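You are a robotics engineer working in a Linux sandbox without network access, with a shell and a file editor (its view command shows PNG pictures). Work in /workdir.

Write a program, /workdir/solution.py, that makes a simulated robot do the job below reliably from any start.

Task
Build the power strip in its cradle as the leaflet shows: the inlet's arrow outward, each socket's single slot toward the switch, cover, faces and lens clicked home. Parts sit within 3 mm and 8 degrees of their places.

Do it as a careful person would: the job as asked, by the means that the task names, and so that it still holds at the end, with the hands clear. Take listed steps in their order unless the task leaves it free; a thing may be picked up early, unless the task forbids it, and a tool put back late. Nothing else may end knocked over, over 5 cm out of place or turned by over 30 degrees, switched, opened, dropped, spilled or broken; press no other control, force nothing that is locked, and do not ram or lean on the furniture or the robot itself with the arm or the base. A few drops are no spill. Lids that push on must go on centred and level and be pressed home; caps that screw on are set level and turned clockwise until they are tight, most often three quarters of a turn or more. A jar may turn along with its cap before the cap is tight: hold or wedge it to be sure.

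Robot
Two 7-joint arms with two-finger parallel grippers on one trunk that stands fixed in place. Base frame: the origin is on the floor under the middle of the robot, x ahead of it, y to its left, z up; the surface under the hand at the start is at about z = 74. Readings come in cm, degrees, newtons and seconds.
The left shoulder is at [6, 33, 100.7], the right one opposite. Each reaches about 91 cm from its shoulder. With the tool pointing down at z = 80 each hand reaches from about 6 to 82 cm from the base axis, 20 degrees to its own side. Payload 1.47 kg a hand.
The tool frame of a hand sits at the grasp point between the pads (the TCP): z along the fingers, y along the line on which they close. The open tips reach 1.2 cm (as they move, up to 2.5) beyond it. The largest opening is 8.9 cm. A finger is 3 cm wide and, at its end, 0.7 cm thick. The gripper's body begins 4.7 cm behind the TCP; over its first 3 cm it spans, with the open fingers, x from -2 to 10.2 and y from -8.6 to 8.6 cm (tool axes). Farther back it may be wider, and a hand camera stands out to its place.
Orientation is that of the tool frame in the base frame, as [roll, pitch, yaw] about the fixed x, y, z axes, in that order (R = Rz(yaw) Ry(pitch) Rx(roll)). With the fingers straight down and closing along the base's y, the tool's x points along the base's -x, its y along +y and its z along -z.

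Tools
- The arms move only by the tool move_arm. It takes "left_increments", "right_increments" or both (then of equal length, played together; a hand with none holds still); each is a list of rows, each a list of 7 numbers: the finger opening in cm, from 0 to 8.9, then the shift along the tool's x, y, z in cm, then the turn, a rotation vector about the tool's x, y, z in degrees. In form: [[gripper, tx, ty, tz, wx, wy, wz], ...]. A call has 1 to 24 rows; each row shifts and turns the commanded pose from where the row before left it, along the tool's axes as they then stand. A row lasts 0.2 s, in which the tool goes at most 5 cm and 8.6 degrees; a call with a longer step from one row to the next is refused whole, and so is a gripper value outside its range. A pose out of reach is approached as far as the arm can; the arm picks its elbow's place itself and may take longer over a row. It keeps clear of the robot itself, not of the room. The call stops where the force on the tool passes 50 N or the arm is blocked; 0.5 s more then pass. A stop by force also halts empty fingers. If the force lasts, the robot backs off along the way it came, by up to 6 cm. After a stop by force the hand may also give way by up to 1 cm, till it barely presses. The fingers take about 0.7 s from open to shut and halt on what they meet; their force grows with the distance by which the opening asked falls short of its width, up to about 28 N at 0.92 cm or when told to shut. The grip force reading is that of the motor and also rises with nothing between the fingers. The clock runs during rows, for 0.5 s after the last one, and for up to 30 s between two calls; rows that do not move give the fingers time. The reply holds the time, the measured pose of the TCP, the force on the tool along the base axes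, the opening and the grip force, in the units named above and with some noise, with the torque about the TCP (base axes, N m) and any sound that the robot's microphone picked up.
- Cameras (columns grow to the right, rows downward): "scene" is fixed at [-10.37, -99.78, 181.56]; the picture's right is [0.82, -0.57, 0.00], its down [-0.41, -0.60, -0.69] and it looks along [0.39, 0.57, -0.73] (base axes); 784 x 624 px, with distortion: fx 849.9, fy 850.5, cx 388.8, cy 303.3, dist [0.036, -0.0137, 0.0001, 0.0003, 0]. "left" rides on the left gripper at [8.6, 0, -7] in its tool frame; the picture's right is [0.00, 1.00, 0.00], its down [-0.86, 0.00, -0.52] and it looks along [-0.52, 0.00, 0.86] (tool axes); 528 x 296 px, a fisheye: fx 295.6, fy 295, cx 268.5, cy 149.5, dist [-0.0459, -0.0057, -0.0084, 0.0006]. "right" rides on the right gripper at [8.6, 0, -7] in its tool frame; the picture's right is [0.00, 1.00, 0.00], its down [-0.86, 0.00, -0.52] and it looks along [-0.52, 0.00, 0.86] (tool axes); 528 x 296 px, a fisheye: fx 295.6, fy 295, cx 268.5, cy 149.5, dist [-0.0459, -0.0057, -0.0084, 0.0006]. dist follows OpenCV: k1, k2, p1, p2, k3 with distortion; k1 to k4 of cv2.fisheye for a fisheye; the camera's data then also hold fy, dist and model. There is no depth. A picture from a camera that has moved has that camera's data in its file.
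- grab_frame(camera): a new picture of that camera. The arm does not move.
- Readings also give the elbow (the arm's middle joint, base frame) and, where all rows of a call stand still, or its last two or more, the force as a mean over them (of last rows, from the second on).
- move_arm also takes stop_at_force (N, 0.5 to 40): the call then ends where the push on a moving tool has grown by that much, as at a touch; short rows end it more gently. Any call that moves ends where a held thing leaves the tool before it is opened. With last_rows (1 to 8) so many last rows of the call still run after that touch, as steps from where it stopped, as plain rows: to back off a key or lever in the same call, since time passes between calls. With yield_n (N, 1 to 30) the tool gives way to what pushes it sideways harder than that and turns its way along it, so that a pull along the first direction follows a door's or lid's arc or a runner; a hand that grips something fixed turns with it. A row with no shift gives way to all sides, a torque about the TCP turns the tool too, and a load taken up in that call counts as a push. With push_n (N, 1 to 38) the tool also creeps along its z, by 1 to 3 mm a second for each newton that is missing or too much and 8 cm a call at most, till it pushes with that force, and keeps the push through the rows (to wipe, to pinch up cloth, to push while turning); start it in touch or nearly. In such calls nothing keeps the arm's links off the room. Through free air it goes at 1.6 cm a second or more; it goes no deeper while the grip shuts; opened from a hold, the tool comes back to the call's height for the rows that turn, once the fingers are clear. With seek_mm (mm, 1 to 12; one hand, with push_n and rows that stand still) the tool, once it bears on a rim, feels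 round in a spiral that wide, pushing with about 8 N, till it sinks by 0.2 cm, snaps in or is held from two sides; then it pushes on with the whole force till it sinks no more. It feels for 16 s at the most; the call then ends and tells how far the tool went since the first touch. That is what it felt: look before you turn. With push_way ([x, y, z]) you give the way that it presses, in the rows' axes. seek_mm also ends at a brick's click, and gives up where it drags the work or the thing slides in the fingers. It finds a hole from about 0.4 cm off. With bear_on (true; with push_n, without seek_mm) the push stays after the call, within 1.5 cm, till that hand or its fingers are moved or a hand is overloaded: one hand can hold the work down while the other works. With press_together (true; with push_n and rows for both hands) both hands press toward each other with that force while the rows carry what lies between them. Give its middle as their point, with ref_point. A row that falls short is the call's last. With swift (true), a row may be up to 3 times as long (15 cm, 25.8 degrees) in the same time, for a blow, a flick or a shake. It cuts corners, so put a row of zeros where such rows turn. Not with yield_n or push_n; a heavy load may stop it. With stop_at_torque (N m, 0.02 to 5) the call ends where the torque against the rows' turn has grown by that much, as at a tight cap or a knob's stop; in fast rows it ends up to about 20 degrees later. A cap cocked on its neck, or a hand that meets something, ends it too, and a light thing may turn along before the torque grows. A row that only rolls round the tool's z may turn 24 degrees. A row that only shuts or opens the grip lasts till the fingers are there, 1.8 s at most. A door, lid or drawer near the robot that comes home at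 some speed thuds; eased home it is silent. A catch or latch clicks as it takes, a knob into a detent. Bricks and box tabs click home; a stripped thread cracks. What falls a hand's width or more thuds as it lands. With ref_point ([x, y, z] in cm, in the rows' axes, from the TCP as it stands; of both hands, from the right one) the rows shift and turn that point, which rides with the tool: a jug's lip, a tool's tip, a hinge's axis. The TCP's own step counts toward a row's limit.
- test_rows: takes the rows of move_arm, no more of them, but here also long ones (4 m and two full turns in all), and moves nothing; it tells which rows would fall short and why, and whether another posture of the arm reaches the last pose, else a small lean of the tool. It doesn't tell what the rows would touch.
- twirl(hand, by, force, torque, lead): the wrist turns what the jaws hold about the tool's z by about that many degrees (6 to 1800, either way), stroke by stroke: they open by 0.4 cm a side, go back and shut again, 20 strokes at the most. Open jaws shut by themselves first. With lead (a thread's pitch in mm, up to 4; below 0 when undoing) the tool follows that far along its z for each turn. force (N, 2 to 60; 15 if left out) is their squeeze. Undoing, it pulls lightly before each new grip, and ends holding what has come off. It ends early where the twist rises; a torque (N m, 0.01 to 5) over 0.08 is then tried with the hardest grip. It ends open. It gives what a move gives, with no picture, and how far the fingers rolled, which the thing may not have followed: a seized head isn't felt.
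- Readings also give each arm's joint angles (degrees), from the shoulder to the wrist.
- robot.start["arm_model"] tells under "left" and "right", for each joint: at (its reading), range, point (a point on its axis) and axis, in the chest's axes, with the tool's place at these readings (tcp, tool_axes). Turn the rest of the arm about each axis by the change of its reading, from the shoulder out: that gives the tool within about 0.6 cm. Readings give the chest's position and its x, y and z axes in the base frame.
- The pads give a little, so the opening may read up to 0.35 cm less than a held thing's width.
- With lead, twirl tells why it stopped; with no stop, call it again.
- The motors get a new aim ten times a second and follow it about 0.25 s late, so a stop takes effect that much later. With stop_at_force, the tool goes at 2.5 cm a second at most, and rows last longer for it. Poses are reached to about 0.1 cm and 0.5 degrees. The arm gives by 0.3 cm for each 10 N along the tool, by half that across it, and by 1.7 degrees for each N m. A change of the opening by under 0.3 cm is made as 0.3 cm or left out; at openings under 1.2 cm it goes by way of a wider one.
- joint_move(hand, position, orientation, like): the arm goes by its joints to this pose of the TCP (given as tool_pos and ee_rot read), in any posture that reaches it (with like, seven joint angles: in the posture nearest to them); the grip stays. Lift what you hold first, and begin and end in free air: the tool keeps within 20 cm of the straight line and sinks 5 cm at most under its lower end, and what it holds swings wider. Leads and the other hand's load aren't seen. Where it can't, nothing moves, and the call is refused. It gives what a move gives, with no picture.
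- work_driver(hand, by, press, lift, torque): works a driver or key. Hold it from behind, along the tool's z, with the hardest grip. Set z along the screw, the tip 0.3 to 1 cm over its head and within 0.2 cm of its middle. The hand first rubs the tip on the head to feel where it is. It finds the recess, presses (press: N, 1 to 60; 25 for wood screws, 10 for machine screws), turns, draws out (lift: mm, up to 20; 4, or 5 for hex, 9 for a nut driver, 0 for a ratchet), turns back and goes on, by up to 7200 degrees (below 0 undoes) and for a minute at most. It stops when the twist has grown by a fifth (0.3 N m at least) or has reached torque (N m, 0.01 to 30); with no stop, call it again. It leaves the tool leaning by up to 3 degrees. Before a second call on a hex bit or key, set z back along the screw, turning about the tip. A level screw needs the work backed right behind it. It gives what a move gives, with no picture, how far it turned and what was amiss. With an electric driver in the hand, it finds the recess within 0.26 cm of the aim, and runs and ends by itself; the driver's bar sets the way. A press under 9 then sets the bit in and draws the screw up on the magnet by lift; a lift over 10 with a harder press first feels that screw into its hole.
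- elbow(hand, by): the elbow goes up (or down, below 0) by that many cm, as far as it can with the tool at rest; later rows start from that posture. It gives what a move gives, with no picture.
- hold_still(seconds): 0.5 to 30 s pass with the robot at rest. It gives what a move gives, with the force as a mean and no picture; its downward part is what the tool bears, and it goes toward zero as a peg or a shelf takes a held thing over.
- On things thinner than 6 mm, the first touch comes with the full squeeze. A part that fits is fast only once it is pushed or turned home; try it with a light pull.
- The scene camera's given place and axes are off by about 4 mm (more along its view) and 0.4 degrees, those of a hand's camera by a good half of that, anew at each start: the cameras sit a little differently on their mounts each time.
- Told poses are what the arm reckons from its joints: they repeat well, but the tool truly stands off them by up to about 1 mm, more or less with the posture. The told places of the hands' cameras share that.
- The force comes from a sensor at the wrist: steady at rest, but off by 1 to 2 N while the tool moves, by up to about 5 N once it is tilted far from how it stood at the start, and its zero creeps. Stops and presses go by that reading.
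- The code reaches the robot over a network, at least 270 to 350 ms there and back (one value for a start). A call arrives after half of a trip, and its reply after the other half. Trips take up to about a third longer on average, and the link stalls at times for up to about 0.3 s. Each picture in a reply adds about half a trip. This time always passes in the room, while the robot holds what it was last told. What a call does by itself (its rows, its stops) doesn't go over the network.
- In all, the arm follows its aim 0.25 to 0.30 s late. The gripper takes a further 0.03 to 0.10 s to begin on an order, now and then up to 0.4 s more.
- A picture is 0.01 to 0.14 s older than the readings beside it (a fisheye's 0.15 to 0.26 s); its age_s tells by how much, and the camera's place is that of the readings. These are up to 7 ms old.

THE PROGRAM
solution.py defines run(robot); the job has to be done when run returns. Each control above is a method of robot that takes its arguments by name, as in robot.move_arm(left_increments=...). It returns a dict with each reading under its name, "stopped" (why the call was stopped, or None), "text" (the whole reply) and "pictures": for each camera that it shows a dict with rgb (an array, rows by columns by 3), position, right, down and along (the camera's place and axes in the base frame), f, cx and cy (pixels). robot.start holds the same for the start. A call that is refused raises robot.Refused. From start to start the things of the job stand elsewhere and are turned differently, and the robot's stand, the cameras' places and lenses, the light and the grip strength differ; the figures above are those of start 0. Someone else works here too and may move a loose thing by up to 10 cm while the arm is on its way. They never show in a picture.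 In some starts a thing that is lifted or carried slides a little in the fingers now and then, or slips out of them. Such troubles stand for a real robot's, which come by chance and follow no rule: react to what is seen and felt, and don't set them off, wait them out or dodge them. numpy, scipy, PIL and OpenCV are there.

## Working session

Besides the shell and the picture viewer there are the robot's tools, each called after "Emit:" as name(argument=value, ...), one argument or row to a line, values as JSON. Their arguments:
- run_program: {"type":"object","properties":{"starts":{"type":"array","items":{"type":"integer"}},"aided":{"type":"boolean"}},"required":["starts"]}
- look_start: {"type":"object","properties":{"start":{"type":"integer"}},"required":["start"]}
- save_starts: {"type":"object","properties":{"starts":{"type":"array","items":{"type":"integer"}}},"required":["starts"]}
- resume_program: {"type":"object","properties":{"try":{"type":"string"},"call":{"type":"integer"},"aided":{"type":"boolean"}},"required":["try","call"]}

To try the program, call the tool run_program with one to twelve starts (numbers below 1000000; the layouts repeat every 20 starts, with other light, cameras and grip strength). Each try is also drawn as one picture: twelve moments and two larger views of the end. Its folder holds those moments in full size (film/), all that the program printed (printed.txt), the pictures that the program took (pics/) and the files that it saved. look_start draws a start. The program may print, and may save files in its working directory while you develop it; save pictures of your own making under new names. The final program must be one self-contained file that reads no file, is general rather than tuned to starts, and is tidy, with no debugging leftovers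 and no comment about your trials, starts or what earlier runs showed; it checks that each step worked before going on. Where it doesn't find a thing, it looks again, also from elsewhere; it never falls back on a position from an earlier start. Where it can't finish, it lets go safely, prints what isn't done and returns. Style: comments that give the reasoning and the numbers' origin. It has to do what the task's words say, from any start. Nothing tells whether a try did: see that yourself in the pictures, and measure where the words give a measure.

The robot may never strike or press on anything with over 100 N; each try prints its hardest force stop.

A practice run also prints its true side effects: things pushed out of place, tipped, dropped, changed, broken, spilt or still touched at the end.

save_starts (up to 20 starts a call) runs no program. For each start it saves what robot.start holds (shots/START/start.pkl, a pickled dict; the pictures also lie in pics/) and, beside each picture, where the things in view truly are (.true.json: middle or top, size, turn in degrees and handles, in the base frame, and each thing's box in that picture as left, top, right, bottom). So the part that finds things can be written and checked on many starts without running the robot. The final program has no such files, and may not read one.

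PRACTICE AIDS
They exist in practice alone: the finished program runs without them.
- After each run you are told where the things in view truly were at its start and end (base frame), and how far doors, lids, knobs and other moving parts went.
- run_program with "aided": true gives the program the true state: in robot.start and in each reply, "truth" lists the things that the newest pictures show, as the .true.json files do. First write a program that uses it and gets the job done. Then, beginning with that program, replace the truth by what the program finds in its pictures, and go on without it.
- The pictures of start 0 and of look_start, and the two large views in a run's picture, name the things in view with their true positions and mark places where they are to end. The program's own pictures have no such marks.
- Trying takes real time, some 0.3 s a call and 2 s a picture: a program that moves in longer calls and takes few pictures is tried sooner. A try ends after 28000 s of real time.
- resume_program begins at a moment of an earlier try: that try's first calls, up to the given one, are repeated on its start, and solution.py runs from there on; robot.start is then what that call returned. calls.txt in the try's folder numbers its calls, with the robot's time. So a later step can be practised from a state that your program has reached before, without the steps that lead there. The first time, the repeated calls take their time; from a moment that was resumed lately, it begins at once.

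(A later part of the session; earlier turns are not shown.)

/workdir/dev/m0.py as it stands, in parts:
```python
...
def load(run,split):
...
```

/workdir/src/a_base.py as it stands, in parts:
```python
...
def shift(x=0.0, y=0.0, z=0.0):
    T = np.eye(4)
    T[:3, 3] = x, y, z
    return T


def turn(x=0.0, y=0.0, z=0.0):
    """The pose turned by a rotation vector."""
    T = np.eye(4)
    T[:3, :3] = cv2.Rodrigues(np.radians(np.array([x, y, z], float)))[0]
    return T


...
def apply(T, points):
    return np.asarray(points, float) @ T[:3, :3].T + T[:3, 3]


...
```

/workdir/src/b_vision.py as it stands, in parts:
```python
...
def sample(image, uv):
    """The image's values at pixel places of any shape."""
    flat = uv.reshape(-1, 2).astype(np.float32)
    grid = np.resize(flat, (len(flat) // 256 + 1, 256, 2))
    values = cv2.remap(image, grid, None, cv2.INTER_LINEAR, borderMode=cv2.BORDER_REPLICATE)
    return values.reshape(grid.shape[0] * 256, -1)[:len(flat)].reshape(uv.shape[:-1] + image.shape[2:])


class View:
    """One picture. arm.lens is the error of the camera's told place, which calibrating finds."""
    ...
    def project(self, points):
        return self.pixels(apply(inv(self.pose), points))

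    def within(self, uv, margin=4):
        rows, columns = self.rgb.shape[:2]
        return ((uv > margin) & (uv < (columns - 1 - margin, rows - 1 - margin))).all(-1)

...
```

View /workdir/start0/pics/000_scene.png

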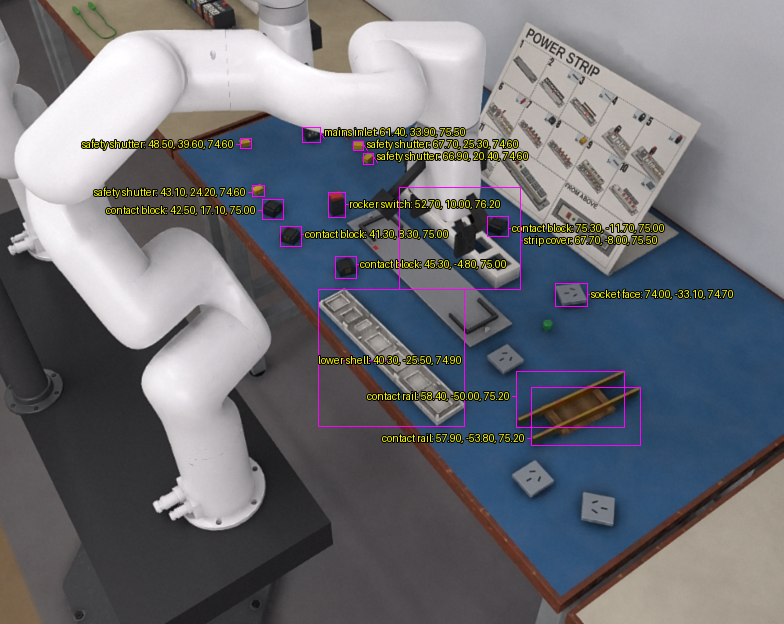

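```bash
cd /workdir; cat dev/m0.py dev/m1.py; cat dev/e5.py; python3 -c "
import pickle
d=pickle.load(open('dev/fit3.pkl','rb'))
import pprint
def r(x):
    import numpy as np
    if isinstance(x,dict): return {k:r(v) for k,v in x.items()}
    if isinstance(x,(list,tuple)): return [r(v) for v in x]
    try: return np.round(x,2).tolist()
    except: return x
print(r(d))
"; cat shots/0/pics/*scene.true.json | head -c 1500; ls runs/003_start0/pics runs/006_start0/pics
```

```text
import pickle,sys
exec(open('/workdir/src/a_base.py').read()); exec(open('/workdir/src/b_vision.py').read())
np.set_printoptions(precision=3,suppress=True,linewidth=200)
class A:
    def __init__(s): s.lens=np.zeros(6); s.mount=np.eye(4); s.width=8.88
ARM={'left':A(),'right':A()}
def load(run,split):
    L=pickle.load(open(f'/workdir/runs/{run}/log.pkl','rb')); V=[]
    for i,p in enumerate(L):
        if p['model']!='fisheye': continue
        v=View(p,ARM['right' if split(i,p) else 'left']); v.name=p['name']
        T=shift(*p['tool'][0]); T[:3,:3]=p['tool'][1]; v.tool=T
        v.screens=[(FING,T)]
        V.append(v)
    return V
FING=Shape([box(3.6,2.0,-6,1.5,0,s*5.25) for s in(-1,1)]+[box(4,4,-7,-2.5,0,s*5.6) for s in(-1,1)])
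def draw(v,shape,pose,scale=3,crop=None,gam=1,pts=True):
    idx,_,uv,n=seen_edges(v,shape,inv(v.pose)@pose)
    im=cv2.resize((255*(v.rgb/255.)**gam).astype(np.uint8),None,fx=scale,fy=scale,interpolation=cv2.INTER_CUBIC)
    if pts:
        for u in uv: cv2.circle(im,tuple(int(round(a*16)) for a in (u+.5)*scale-.5),14,(255,0,255),-1,cv2.LINE_AA,4)
    if crop is not None:
        c=(v.project(np.array(crop[0],float))+.5)*scale; im=cv2.getRectSubPix(im,crop[1],tuple(map(float,c)))
    return im
def save(rows,fn='/tmp/a.png'): cv2.imwrite(fn,np.vstack([np.hstack(r) for r in rows])[...,::-1])
def ortho(v,pose,z,xr,yr,s=100,gain=(0,255),plane='z'):
    xs=np.arange(xr[0],xr[1]-1e-6,1/s); ys=np.arange(yr[1],yr[0]+1e-6,-1/s)
    X,Y=np.meshgrid(xs,ys); Z=X*0+z
    P={'z':(X,Y,Z),'y':(X,Z,Y),'x':(Z,X,Y)}[plane]
    uv=v.project(apply(pose,np.stack(P,-1))).astype(np.float32)
    im=cv2.remap(v.rgb,uv,None,cv2.INTER_CUBIC)
    im=np.clip((im.astype(float)-gain[0])*255/(gain[1]-gain[0]),0,255).astype(np.uint8)
    for x in np.arange(np.ceil(xr[0]*2)/2,xr[1],0.5):
        for y in np.arange(np.ceil(yr[0]*2)/2,yr[1],0.5):
            cv2.circle(im,(int(round((x-xr[0])*s)),int(round((yr[1]-y)*s))),2 if x%1==0 and y%1==0 else 1,(255,0,0),-1)
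        if x%1==0: cv2.putText(im,'%d'%x,(int((x-xr[0])*s)-8,14),0,.5,(255,255,0),1)
    for y in np.arange(np.ceil(yr[0]),yr[1]): cv2.putText(im,'%d'%y,(2,int((yr[1]-y)*s)+5),0,.5,(255,255,0),1)
    return im
V3=load('003_start0',lambda i,p:i<24)
L6=pickle.load(open('/workdir/runs/006_start0/log.pkl','rb')); n6=[i for i,p in enumerate(L6) if p['name']=='inlet'][0]
V6=load('006_start0',lambda i,p:i<n6)
V=V3+V6
by=lambda n:[v for v in V if v.name==n]
exec(open('/workdir/dev/m0.py').read())
def verts(m):
    so,li=m[0],m[1]
    return np.vstack(list(so)+[np.array(l) for l in li])
def bary(m,shape):
    """weights of each sample on the vertices"""
    so,li=m[0],m[1]; Vx=verts(m); W=np.zeros((len(shape.points),len(Vx)))
    groups=[];o=0
    for s in list(so)+[np.array(l) for l in li]: groups.append(np.arange(o,o+len(s))); o+=len(s)
    for e in np.unique(shape.edge_number):
        ii=np.flatnonzero(shape.edge_number==e); p=shape.points[ii]; t=shape.tangents[ii[0]]
        best=None
        for g in groups:
            d=Vx[g]-p[0]; s=d@t; on=norm(d-s[:,None]*t,axis=1)<1e-6
            if on.sum()>=2 and s[on].min()<=1e-9 and s[on].max()>=(p[-1]-p[0])@t-1e-9:
                a=g[on][s[on].argmin()]; b=g[on][s[on].argmax()]; L=norm(Vx[b]-Vx[a])
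                if L>1e-9 and (best is None or L<best[0]): best=(L,a,b)
        L,a,b=best; u=(p-Vx[a])@t/L; W[ii,a]=1-u; W[ii,b]=u
    return W
def bigfit(objs,reaches,cal=True,perview=0.0,quiet=False):
    """objs: dicts with build(p), p (dict), free (names), pose, views, step"""
    for reach in reaches:
        names=[]
        for k,o in enumerate(objs): names+=[(k,n) for n in o['free']]+[(k,'_%d'%i) for i in o.get('dof',(0,1,5))]
        if cal: names+=[(h,i) for h in ARM for i in range(6)]
        allv=list({id(v):v for o in objs for v in o['views']}.values())
        if perview: names+=[(id(v),i) for v in allv for i in range(6)]
        ix={n:i for i,n in enumerate(names)}; N=len(names)
        Js=[];rs=[];ws=[]
        for k,o in enumerate(objs):
            m=o['build'](o['p']); sh=Shape(m[0],m[1],step=o.get('step',.15),plain=m[2] if len(m)>2 else (),rounding=o.get('rounding',0)); o['shape']=sh; W=bary(m,sh); V0=verts(m)
            dP={n:W@(verts(o['build']({**o['p'],n:o['p'][n]+1e-3}))-V0) for n in o['free']}
            for v in o['views']:
                if not hasattr(v,'adj'): v.adj=np.zeros(6); v.told0=v.told.copy()
                T=inv(v.pose)@o['pose']; idx,P,uv,nr=seen_edges(v,sh,T)
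                if len(idx)==0: continue
                off,con=v.edge_offsets(uv,nr,reach); J=np.zeros((len(idx),N),np.float32)
                f=lambda T,P:((v.pixels(apply(T,P))-uv)*nr).sum(1)*1e3
                for n in o['free']: J[:,ix[k,n]]=f(T,P+dP[n][idx])
                for i in o.get('dof',(0,1,5)): J[:,ix[k,'_%d'%i]]=f(T@twist(np.eye(6)[i]*1e-3),P)
                h=[a for a in ARM if ARM[a] is v.arm][0]
                for i in range(6):
                    c=f(twist(-np.eye(6)[i]*1e-3)@T,P)
                    if cal: J[:,ix[h,i]]=c
                    if perview: J[:,ix[id(v),i]]=c
                Js.append(J);rs.append(off);ws.append(np.clip((con-2)/12,0,1))
        J=np.vstack(Js);r=np.concatenate(rs);w0=np.concatenate(ws)
        pri=np.ones(N)*10; cur=np.zeros(N)
        if perview:
            for v in allv:
                for i in range(6): pri[ix[id(v),i]]=1/(perview*(1 if i<3 else 1.5))**2; cur[ix[id(v),i]]=v.adj[i]
        st=np.zeros(N)
        for _ in range(4):
            w=w0/(1+((r-J@st)/(0.35*reach))**2)**2
            H=(J.T@(J*w[:,None].astype(np.float32))).astype(float)+np.diag(pri); st=np.linalg.solve(H,J.T@(w*r)-pri*cur)
        sd=np.sqrt(np.diag(inv(H)))
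        for k,o in enumerate(objs):
            for n in o['free']: o['p'][n]+=st[ix[k,n]]
            d=np.zeros(6)
            for i in o.get('dof',(0,1,5)): d[i]=st[ix[k,'_%d'%i]]
            o['pose']=o['pose']@twist(d)
        if cal:
            for h in ARM: ARM[h].lens+=st[[ix[h,i] for i in range(6)]]
        if perview:
            for v in allv: v.adj+=st[[ix[id(v),i] for i in range(6)]]; v.told=v.told0@twist(v.adj)
    if not quiet:
        print('med res',np.median(np.abs((r-J@st)[w0>.5])),{h:ARM[h].lens for h in ARM})
        for k,o in enumerate(objs): print(o['name'],o['pose'][:3,3],round(heading(o['pose']),2),{n:round(float(o['p'][n]),3) for n in o['free']})
        if perview: print('view adj sd',np.std([v.adj for v in allv],0))
def rect(sx,sy,z,x=0,y=0,a=0):
    c,s=np.cos(np.radians(a)),np.sin(np.radians(a))
    return outline([(x+c*u*sx/2-s*w*sy/2,y+s*u*sx/2+c*w*sy/2) for u,w in((-1,-1),(1,-1),(1,1),(-1,1))],z)
def O(name,build,p,pose,views,fixed=(),**k): return dict(name=name,build=build,p=p,free=[n for n in p if n not in fixed],pose=pose,views=views,**k)
def b_face(p): return [box(p['sx'],p['sy'],p['z0'],p['z1']),box(p['ax'],p['ay'],0,p['z0'])],rect(p['l'],p['w'],p['z1'],p['x1'])+rect(p['l'],p['w'],p['z1'],p['x2'],p['y2'],p['a'])+rect(p['l'],p['w'],p['z1'],p['x2'],-p['y2'],-p['a'])
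def b_cover(p): return [box(p['sx'],p['sy'],0,p['z1'])],sum([rect(p['hx'],p['hy'],p['z1'],p['x0']+k*p['pitch']) for k in range(4)],[])+rect(p['lx'],p['lx'],p['z1'],p['xl'])+rect(p['wx'],p['wy'],p['z1'],p['xw'])
def b_plate(p): return [box(p['sx'],p['sy'],0,p['z1'])],rect(p['mx'],p['my'],p['z1'],p['x'],p['y'])
def b_inlet(p): return [box(p['sx'],p['sy'],0,p['z1'])],outline([(p['t'],0),(p['b'],-p['w']),(p['b'],p['w'])],p['z1'])
def b_box(p): return [box(p['sx'],p['sy'],0,p['z1'])],[]
def run(robot):
    x=X(robot)
    K={h:Kin(robot,h) for h in('left','right')}
    def view(h,name,P,yaw,dist=15,pitch=0):
        R=Rz(yaw)@Ry(pitch)@DOWN
        al=R@np.array([-0.518,0,0.855])
        c=np.array(P)-al*dist
        p=c-R@np.array([8.6,0,-7])
        q=K[h].ik(p,R)
        if q is None or abs(q[6])>172 or q[3]<25: print('skip',name,P,yaw,q); return
        p0,R0=x.pose(h)
        if np.linalg.norm(p-p0)>12 or np.abs(R-R0).max()>0.1: 
            x.go(h,[p0[0],p0[1],max(p0[2],86)],R0)
            try: jm(x,h,[p[0],p[1],max(p[2],86)],R)
            except robot.Refused as e: print(e); return
        x.go(h,p,R); x.shot(h,name)
    jm(x,'left',[35,45,100],Rz(90)@DOWN)
    jm(x,'right',[45,-30,100],Rz(90)@DOWN)
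    sh=lambda y:[40.3-(y+25.5)*0.052,y,75]
    for yaw,pitch,d in ((180,0,12.5),(180,-22,13),(-40,0,13),(90,0,12.5),(-90,0,12.5),(180,31,14)):
        for y in (-38,-30,-21,-13): view('right','shell',sh(y),yaw,d,pitch)
    for yaw,pitch,d in ((180,0,12.5),(90,0,12.5),(-90,-20,13),(90,-20,13),(-90,0,12.5)):
        for y in (-27,1): view('right','cradle',[57.1,y,74.5],yaw,d,pitch)
    for yaw,pitch,d in ((90,0,13),(135,0,13),(-90,10,13)):
        for y in (-19,-8,3): view('right','cover',[67.7,y,77],yaw,d,pitch)
    view('right','cover',[67.7,-10,76],-35,16,-30)
    for yaw,pitch,d in ((90,0,12.5),(180,0,12.5),(-90,0,12.5),(90,-35,14),(180,-25,13.5)):
        view('right','face',[55.1,-37.9,75],yaw,d,pitch)
        view('right','lens',[65.5,-35.5,75],yaw,d,pitch)
    for yaw,pitch,d in ((83,0,15),(173,0,14),(-97,0,15)): view('right','rail',[58.2,-52,75.5],yaw,d,pitch)
    p0,R0=x.pose('right'); x.go('right',[p0[0],p0[1],90],R0)
    jm(x,'right',[35,-45,100],Rz(90)@DOWN)
    for n,P,a in (('inlet',[61.4,33.9,76],78),('switch',[52.7,10,77],79),('res',[67.9,30,74.5],57),('block',[42.5,17.1,75.5],113),('shutter',[48.5,39.6,75],75)):
        for da,pi in ((0,0),(90,0),(180,0),(45,-20)): view('left',n,P,a+da,13.5,pi)
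    view('left','cover',[67.7,8,75.5],-90,16,-25)
    x.save()
[{'left': [0.03, 0.44, -0.13, 0.16, 0.06, 0.25], 'right': [0.12, 0.2, 0.3, -0.14, 0.23, -0.19]}, {'shell': [{'sx': 32.04, 'sy': 5.62, 'zf': 0.3, 'tw': 0.31, 'zr': 1.0, 't': 0.24, 'ix': 2.22, 'iy': 3.04, 'iz': 0.81, 'xi': -14.2, 'wx': 2.03, 'wy': 2.63, 'wz': 1.0, 'xw': -10.2, 'rx': 1.03, 'ry': 2.23, 'rz': 1.36, 'xr': -6.8, 'bx': 3.03, 'by': 2.63, 'bz': 0.7, 'x0': -2.6, 'pitch': 5.2, 't1': -8.6, 't2': 5.4, 'tl': 1.22, 'tt': 0.24, 'tz': 1.67, 'ty': 2.38, 'c1': 0.0, 'c2': 10.41, 'cy1': 1.56, 'cy2': 2.25, 'cl': 0.82, 'ct': 0.19, 'cz': 0.99, 'e1': -5.15, 'e2': 15.37, 'et': 0.21, 'el': 0.56, 'ez': 1.01, 'ey': 1.9, 'ps': 0.35, 'pz': 1.69, 'px': 15.43, 'py': 2.34}, [[0.06, 1.0, 0.0, 40.36], [-1.0, 0.06, 0.0, -25.48], [0.0, 0.0, 1.0, 74.0], [0.0, 0.0, 0.0, 1.0]]], 'face': [{'sx': 4.39, 'sy': 4.2, 'z0': 0.72, 'z1': 1.43, 'ax': 3.37, 'ay': 3.26, 'l': 0.88, 'w': 0.26, 'x1': -0.79, 'x2': 0.5, 'y2': 0.75, 'a': -29.95, 'zs': 1.49}, [[1.0, -0.01, 0.0, 55.12], [0.01, 1.0, 0.0, -37.93], [0.0, 0.0, 1.0, 74.0], [0.0, 0.0, 0.0, 1.0]]], 'cover': [{'sx': 32.01, 'sy': 5.61, 'z1': 3.02, 'hx': 3.63, 'hy': 3.21, 'x0': -2.61, 'pitch': 5.2, 'lx': 0.92, 'xl': -6.81, 'wx': 2.19, 'wy': 2.78, 'xw': -10.2, 'zh': 3.04}, [[-0.02, 1.0, 0.0, 67.73], [-1.0, -0.02, 0.0, -8.04], [0.0, 0.0, 1.0, 74.0], [0.0, 0.0, 0.0, 1.0]]], 'cradle': [{'sx': 38.02, 'sy': 9.2, 'z1': 0.7, 'mx': 1.17, 'my': 0.77, 'x': -10.0, 'y': -4.01, 'zm': 0.75, 'gx0': 16.05, 'gx1': 16.66, 'gy0': 2.85, 'gy1': 3.4, 'gz': 1.43, 'gxa': 11.51, 'bv': 0.2, 'bh': 0.2}, [[-0.0, 1.0, 0.0, 56.82], [-1.0, -0.0, 0.0, -13.42], [0.0, 0.0, 1.0, 74.0], [0.0, 0.0, 0.0, 1.0]]], 'inlet': [{'sx': 2.21, 'sy': 3.02, 'z1': 2.95, 't': -0.8, 'b': 0.66, 'w': 0.68}, [[0.21, -0.98, 0.0, 61.41], [0.98, 0.21, 0.0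, 33.95], [0.0, 0.0, 1.0, 74.0], [0.0, 0.0, 0.0, 1.0]]], 'shutter': [{'sx': 1.44, 'sy': 2.05, 'z1': 1.04}, [[-0.26, 0.97, 0.0, 48.49], [-0.97, -0.26, 0.0, 39.65], [0.0, 0.0, 1.0, 74.0], [0.0, 0.0, 0.0, 1.0]]], 'block': [{'sx': 3.02, 'sy': 2.62, 'z0': 1.71, 'ix': 1.7, 'iy': 2.19, 't': 0.2, 'z1': 2.04}, [[0.92, -0.38, 0.0, 42.57], [0.38, 0.92, 0.0, 17.14], [0.0, 0.0, 1.0, 74.0], [0.0, 0.0, 0.0, 1.0]]], 'switch': [{'sx': 2.01, 'sy': 2.62, 'z0': 4.03, 'bv': 0.22, 'bh': 0.21, 'rx': 1.51, 'ry': 2.13, 'z1': 4.4}, [[-0.2, 0.98, 0.0, 52.77], [-0.98, -0.2, 0.0, 10.02], [0.0, 0.0, 1.0, 74.0], [0.0, 0.0, 0.0, 1.0]]], 'res': [{'r': 0.5, 'l': 2.02, 'z': 0.48}, [[-0.83, -0.55, 0.0, 67.99], [0.55, -0.83, 0.0, 30.05], [0.0, 0.0, 1.0, 74.0], [0.0, 0.0, 0.0, 1.0]]], 'lens': [{'r': 0.76, 'z0': 0.64, 'z1': 1.44, 'rs': 0.41}, [[1.0, 0.0, 0.0, 65.86], [0.0, 1.0, 0.0, -36.21], [0.0, 0.0, 1.0, 74.0], [0.0, 0.0, 0.0, 1.0]]], 'rails': [{'l': 19.91, 't': 0.43, 'z0': 0.49, 'z1': 2.09, 'y': 1.89, 'bx': 9.98, 'by': 5.54, 'cx': 1.19, 'cy': 5.59, 'cz': 1.08, 'x': 4.39}, [[0.99, 0.12, 0.0, 58.18], [-0.12, 0.99, 0.0, -51.9], [0.0, 0.0, 1.0, 74.0], [0.0, 0.0, 0.0, 1.0]]]}]
{"time_s": 0.0, "things": [{"name": "lower shell", "centre": [40.3, -25.5, 74.9], "size": [32.0, 5.6, 1.8], "yaw": -87.0, "tilt": 0, "foot_top_z": [74.0, 75.8], "box": [318, 289, 464, 426]}, {"name": "contact rail", "centre": [58.4, -50.0, 75.2], "size": [20.0, 0.4, 1.7], "yaw": -7.0, "tilt": 0, "foot_top_z": [74.4, 76.1], "box": [516, 371, 624, 427]}, {"name": "contact rail", "centre": [57.9, -53.8, 75.2], "size": [20.0, 0.4, 1.7], "yaw": -7.0, "tilt": 0, "foot_top_z": [74.4, 76.1], "box": [531, 387, 640, 445]}, {"name": "mains inlet", "centre": [61.4, 33.9, 75.5], "size": [2.2, 3.0, 3.0], "yaw": 78.0, "tilt": 0, "foot_top_z": [74.0, 77.0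], "box": [302, 127, 320, 142]}, {"name": "rocker switch", "centre": [52.7, 10.0, 76.2], "size": [2.0, 2.6, 4.4], "yaw": -101.0, "tilt": 0, "foot_top_z": [74.0, 78.4], "box": [328, 192, 345, 217]}, {"name": "sleeved resistor", "centre": [67.9, 30.0, 74.5], "size": [1.0, 3.8, 1.0], "yaw": 147.0, "tilt": 0, "foot_top_z": [74.0, 75.0]}, {"name": "contact block", "centre": [42.5, 17.1, 75.0], "size": [3.0, 2.6, 2.1], "yaw": 23.0, "tilt": 0, "foot_top_z": [74.0, 76.1], "box": [262, 199, 283, 219]}, {"name": "safety shutter", "centre": [48.5, 39.6, 74.6], "size": [1.4, 2.0, 1.2], "yaw": -105.0, "tilt": 0, "foot_top_z": [74.0, 75.2], "box": [240, 138, 251, 148]}, {"name": "contact block", "centre": [45.3, -4.8, 75.0], "size": [3.0, 2.6, 2.1], "yaw": 168.0, "tilt": 0, "foot_top_z": [74.0, 76.1], "box": [335, 256, 356, 278]}, {"name": "safety shutterruns/003_start0/pics:
000_left.json
000_left.png
000_right.json
000_right.png
000_scene.json
000_scene.png
007_right.json
007_right.png
009_right.json
009_right.png
011_right.json
011_right.png
014_right.json
014_right.png
016_right.json
016_right.png
019_right.json
019_right.png
021_right.json
021_right.png
023_right.json
023_right.png
028_right.json
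028_right.png
033_right.json
033_right.png
038_right.json
038_right.png
043_right.json
043_right.png
048_right.json
048_right.png
053_right.json
053_right.png
057_right.json
057_right.png
062_right.json
062_right.png
067_right.json
067_right.png
072_right.json
072_right.png
076_right.json
076_right.png
079_right.json
079_right.png
084_right.json
084_right.png
089_right.json
089_right.png
091_right.json
091_right.png
094_right.json
094_right.png
100_left.json
100_left.png
102_left.json
102_left.png
105_left.json
105_left.png
109_left.json
109_left.png
112_left.json
112_left.png
114_left.json
114_left.png
119_left.json
119_left.png
124_left.json
124_left.png
126_left.json
126_left.png
131_left.json
131_left.png
133_left.json
133_left.png
135_left.json
135_left.png
140_left.json
140_left.png
142_left.json
142_left.png
144_left.json
144_left.png

runs/006_start0/pics:
000_left.json
000_left.png
000_right.json
000_right.png
000_scene.json
000_scene.png
008_right.json
008_right.png
010_right.json
010_right.png
012_right.json
012_right.png
015_right.json
015_right.png
020_right.json
020_right.png
022_right.json
022_right.png
024_right.json
024_right.png
027_right.json
027_right.png
032_right.json
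032_right.png
034_right.json
034_right.png
037_right.json
037_right.png
039_right.json
039_right.png
045_right.json
045_right.png
047_right.json
047_right.png
049_right.json
049_right.png
052_right.json
052_right.png
057_right.json
057_right.png
059_right.json
059_right.png
061_right.json
061_right.png
064_right.json
064_right.png
071_right.json
071_right.png
073_right.json
073_right.png
076_right.json
076_right.png
081_right.json
081_right.png
086_right.json
086_right.png
091_right.json
091_right.png
096_right.json
096_right.png
101_right.json
101_right.png
106_right.json
106_right.png
111_right.json
111_right.png
115_right.json
115_right.png
120_right.json
120_right.png
125_right.json
125_right.png
130_right.json
130_right.png
132_right.json
132_right.png
137_right.json
137_right.png
139_right.json
139_right.png
141_right.json
141_right.png
146_right.json
146_right.png
148_right.json
148_right.png
150_right.json
150_right.png
155_right.json
155_right.png
160_right.json
160_right.png
162_right.json
162_right.png
166_right.json
166_right.png
168_right.json
168_right.png
173_right.json
173_right.png
175_right.json
175_right.png
180_right.json
180_right.png
182_right.json
182_right.png
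186_right.json
186_right.png
188_right.json
188_right.png
193_right.json
193_right.png
197_right.json
197_right.png
202_right.json
202_right.png
209_left.json
209_left.png
213_left.json
213_left.png
217_left.json
217_left.png
222_left.json
222_left.png
226_left.json
226_left.png
231_left.json
231_left.png
235_left.json
235_left.png
239_left.json
239_left.png
244_left.json
244_left.png
248_left.json
248_left.png
252_left.json
252_left.png
257_left.json
257_left.png
261_left.json
261_left.png
265_left.json
265_left.png
270_left.json
270_left.png
274_left.json
274_left.png
278_left.json
278_left.png
283_left.json
283_left.png
287_left.json
287_left.png
291_left.json
291_left.png
296_left.json
296_left.png
```

```bash
cd /workdir; cat dev/e2.py; python3 - <<'E'
import cv2,numpy as np,glob
fs=sorted(glob.glob('runs/003_start0/pics/*_right.png'))[:6]+sorted(glob.glob('runs/003_start0/pics/*_left.png'))[:6]
ims=[cv2.imread(f) for f in fs]
cv2.imwrite('/tmp/a.png',np.vstack([np.hstack(ims[i:i+3]) for i in range(0,12,3)]))
fs=[f'shots/{i}/pics/000_{h}.png' for i in range(0,20) for h in ['left']]
print(glob.glob('shots/1/pics/*'))
E
```

```text
def run(robot):
    x=X(robot)
    def view(h,name,P,yaw,dist=15,pitch=0):
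        R=Rz(yaw)@Ry(pitch)@DOWN
        al=R@np.array([-0.518,0,0.855])
        c=np.array(P)-al*dist
        p=c-R@np.array([8.6,0,-7])
        p0,R0=x.pose(h)
        if np.linalg.norm(p-p0)>9: 
            x.go(h,[p0[0],p0[1],max(p0[2],84)],R0); x.go(h,[p[0],p[1],max(p[2],84)],R)
        x.go(h,p,R); x.shot(h,name)
    x.go('left',[45,30,100],Rz(-30)@DOWN)
    x.go('right',[45,-33,95],Rz(0)@DOWN)
    for y in (-37,-29,-21,-13): view('right','shell',[40.3-(y+25.5)*0.052,y,75],0,15,31)
    for y in (-13,-21,-29,-37): view('right','shell',[40.3-(y+25.5)*0.052,y,75],0,13,0)
    view('right','shell',[39.7,-13,75],90,13,0)
    view('right','shell',[40.7,-37,75],90,13,0)
    for y in (-29,2): view('right','cradle',[57,y,74.5],0,15,31)
    for y in (2,-29): view('right','cradle',[57,y,74.5],0,13,0)
    for y in (-19,-8,3): view('right','cover',[67.7,y,77],0,15,31)
    view('right','cover',[67.7,4,77],0,13,0)
    view('right','face',[55.1,-37.9,75],0,15,31)
    view('right','face',[55.1,-37.9,75],0,13,-25)
    view('right','lens',[65.5,-35.5,75],0,14,-25)
    view('right','rail',[58.2,-52,75.5],83,18,31)
    view('right','rail',[58.2,-52,75.5],83,14,-20)
    view('right','rail',[58.2,-52,75.5],-7,14,0)
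    x.go('right',[45,-40,100],DOWN)
    for n,P,a in (('inlet',[61.4,33.9,76],-12),('switch',[52.7,10,77],-11),('res',[67.9,30,74.5],-33),('block',[42.5,17.1,75.5],-67),('shutter',[48.5,39.6,75],-15)):
        view('left',n,P,a,16,31)
        view('left',n,P,a,14,-15)
        view('left',n,P,a-90,14,-15)
    x.save()
['shots/1/pics/000_scene.png', 'shots/1/pics/000_left.json', 'shots/1/pics/000_left.png', 'shots/1/pics/000_scene.json', 'shots/1/pics/000_scene.true.json', 'shots/1/pics/000_right.true.json', 'shots/1/pics/000_right.png', 'shots/1/pics/000_left.true.json', 'shots/1/pics/000_right.json']
```

View /tmp/a.png

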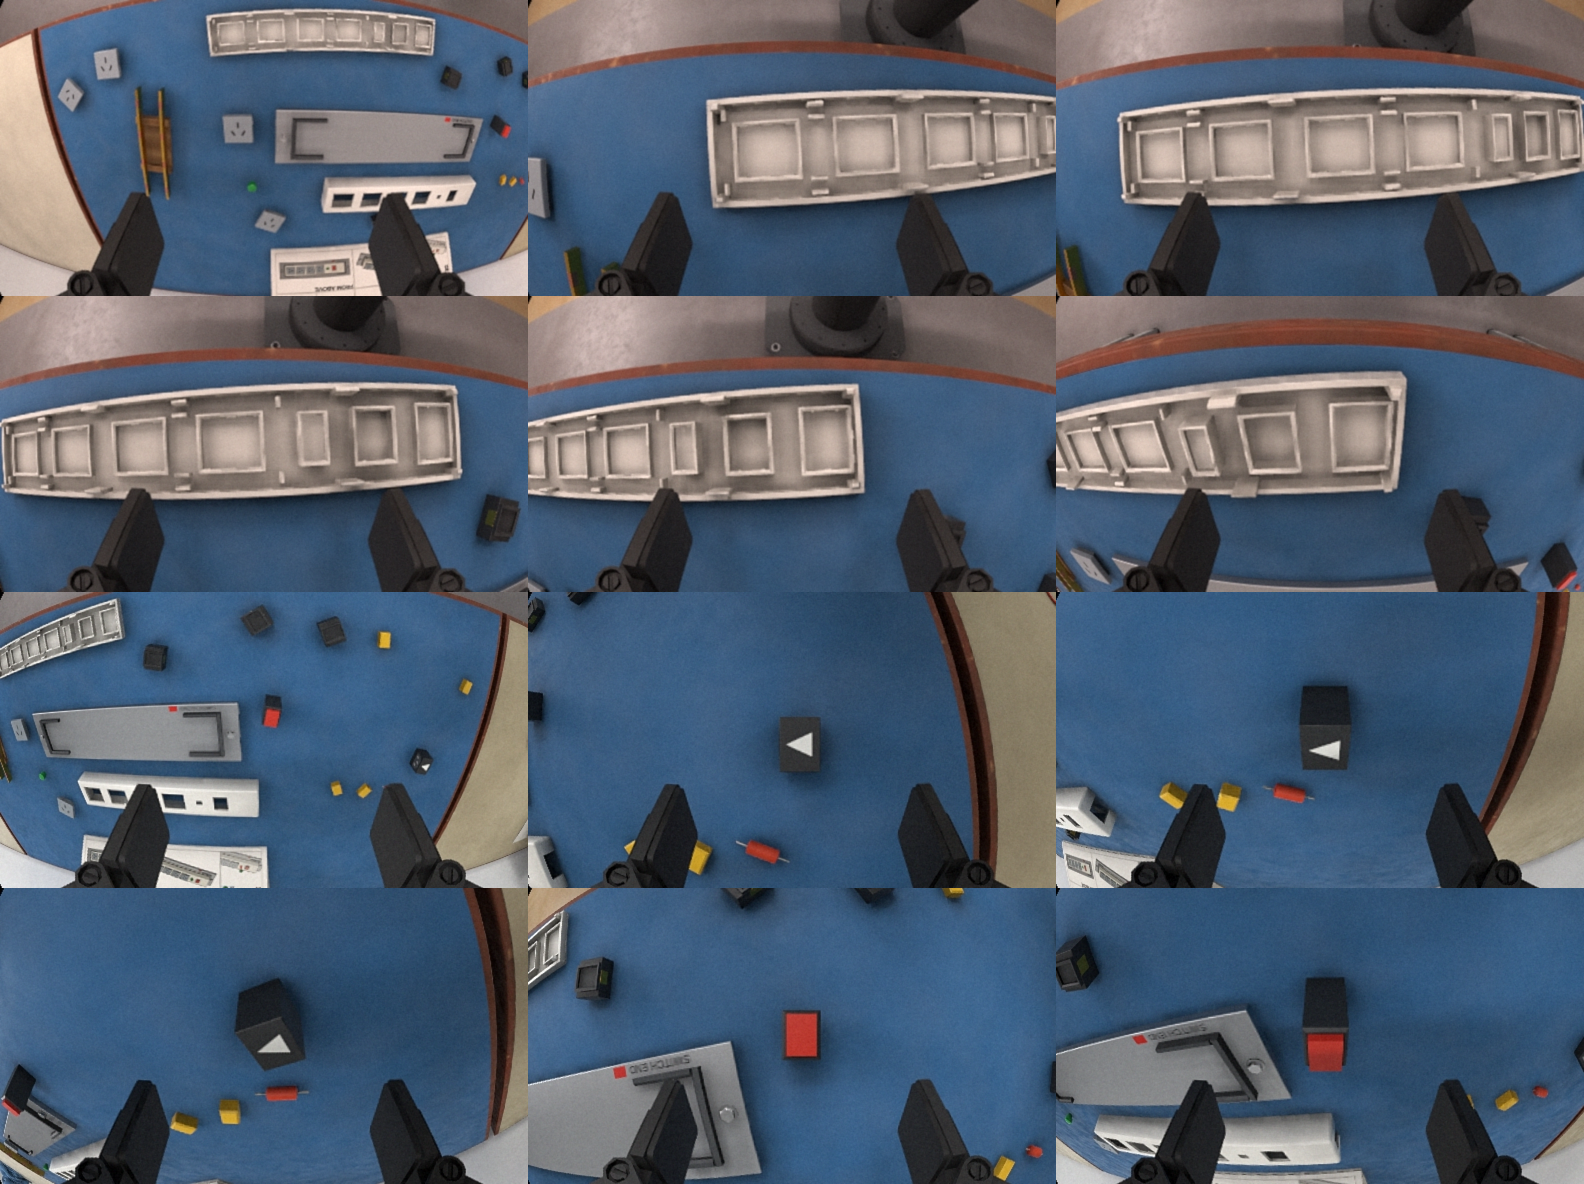

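```bash
cd /workdir; cat > dev/c1.py <<'E'
exec(open('/workdir/src/a_base.py').read()); exec(open('/workdir/src/b_vision.py').read())
import pickle,json,collections
np.set_printoptions(precision=2,suppress=True,linewidth=200)
D=collections.defaultdict(list)
for s in range(20):
    st=pickle.load(open(f'shots/{s}/start.pkl','rb'))
    for h in('left','right'):
        v=View(st['pictures'][h]); tr=json.load(open(f'shots/{s}/pics/000_{h}.true.json'))['things']
        im=v.image; m=(im[...,2]>1.5*im[...,0])&(im[...,2]>50)
        tab=np.median(im[m],0); D['table'].append(tab)
        hi=np.percentile(im[m],[5,95],axis=0); D['tablo'].append(hi[0]/tab); D['tabhi'].append(hi[1]/tab)
        for t in tr:
            c=np.array(t['centre']); c[2]=t['foot_top_z'][1]
            T=shift(*c)@turn(z=t['yaw'])
            off={'mains inlet':(-.5,1.1,0),'socket face':(-1.3,1.3,0),'strip cover':(-14,0,0),'lower shell':(2.6,0,-1.5),'contact rail':(7,0,-.1),'sleeved resistor':(0,0,-.2)}.get(t['name'],(0,0,0))
            uv=v.project(apply(T,off))
            if not v.within(uv,30) or uv[1]>185: continue
            D[t['name']].append(sample(im,uv[None])[0]/tab)
for k,a in D.items():
    a=np.array(a); print(k,len(a)); print(np.percentile(a,[2,20,50,80,98],axis=0).T.round(2).tolist())
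print(np.array(D['table']).round().astype(int).tolist())
print(st.keys())
E
python3 dev/c1.py; python3 - <<'E'
import cv2,numpy as np
ims=[cv2.imread(f'/workdir/shots/{i}/pics/000_{h}.png') for i in range(1,7) for h in ['left','right']]
cv2.imwrite('/tmp/a.png',np.vstack([np.hstack(ims[i:i+3]) for i in range(0,12,3)]))
E
```

```text
table 40
[[49.41, 54.19, 56.8, 59.67, 65.68], [82.12, 88.14, 91.81, 96.71, 105.99], [114.2, 123.88, 129.21, 136.65, 149.05]]
tablo 40
[[0.69, 0.74, 0.77, 0.8, 0.83], [0.67, 0.73, 0.76, 0.8, 0.82], [0.66, 0.71, 0.74, 0.78, 0.8]]
tabhi 40
[[1.14, 1.16, 1.17, 1.2, 1.26], [1.1, 1.11, 1.13, 1.17, 1.21], [1.1, 1.11, 1.13, 1.16, 1.2]]
lower shell 13
[[3.43, 3.48, 3.65, 3.77, 3.95], [2.06, 2.11, 2.21, 2.28, 2.42], [1.42, 1.45, 1.51, 1.57, 1.67]]
mains inlet 14
[[0.85, 0.91, 0.98, 1.05, 2.0], [0.56, 0.6, 0.64, 0.67, 1.25], [0.42, 0.45, 0.49, 0.55, 0.89]]
rocker switch 12
[[2.79, 3.22, 3.52, 3.56, 3.59], [0.64, 0.66, 0.66, 0.69, 0.81], [0.38, 0.39, 0.41, 0.46, 0.64]]
contact block 65
[[0.7, 0.77, 0.82, 0.88, 0.99], [0.45, 0.48, 0.51, 0.55, 0.62], [0.33, 0.36, 0.38, 0.4, 0.45]]
safety shutter 67
[[2.33, 3.31, 3.73, 3.97, 4.08], [1.33, 1.69, 1.87, 1.94, 2.02], [0.34, 0.39, 0.45, 0.6, 0.75]]
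contact rail 30
[[0.64, 1.05, 1.49, 2.02, 2.34], [0.43, 0.61, 0.81, 1.03, 1.25], [0.19, 0.29, 0.46, 0.55, 0.77]]
strip cover 24
[[3.41, 3.74, 3.84, 3.94, 4.09], [2.06, 2.28, 2.32, 2.37, 2.47], [1.41, 1.57, 1.6, 1.64, 1.72]]
socket face 10
[[2.26, 2.32, 2.35, 2.42, 2.5], [1.46, 1.49, 1.53, 1.59, 1.63], [1.09, 1.1, 1.14, 1.19, 1.24]]
sleeved resistor 16
[[1.05, 1.64, 2.51, 3.24, 3.83], [0.65, 0.72, 0.78, 0.85, 0.88], [0.42, 0.47, 0.54, 0.77, 0.83]]
[[57, 93, 129], [61, 90, 123], [58, 93, 128], [54, 87, 123], [58, 93, 130], [56, 91, 126], [55, 88, 125], [55, 90, 129], [59, 99, 138], [53, 89, 125], [49, 82, 114], [61, 98, 134], [49, 81, 114], [65, 106, 149], [63, 102, 144], [53, 87, 122], [53, 86, 124], [55, 91, 129], [59, 87, 114], [56, 91, 128], [60, 99, 142], [60, 98, 136], [55, 91, 130], [57, 94, 133], [56, 89, 126], [57, 94, 130], [56, 96, 138], [59, 95, 132], [54, 92, 131], [54, 87, 122], [57, 90, 124], [57, 95, 136], [55, 88, 126], [65, 102, 140], [51, 84, 120], [56, 91, 126], [68, 107, 150], [60, 96, 138], [60, 95, 133], [58, 93, 130]]
dict_keys(['stopped', 'text', 'time_s', 'left_tool_pos', 'left_ee_rot', 'left_wrist_force', 'left_wrist_torque', 'left_gripper_width', 'left_grip_force', 'left_joint angles', 'left_elbow', 'right_tool_pos', 'right_ee_rot', 'right_wrist_force', 'right_wrist_torque', 'right_gripper_width', 'right_grip_force', 'right_joint angles', 'right_elbow', 'chest position', 'chest axes', 'pictures', 'arm_model'])
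```

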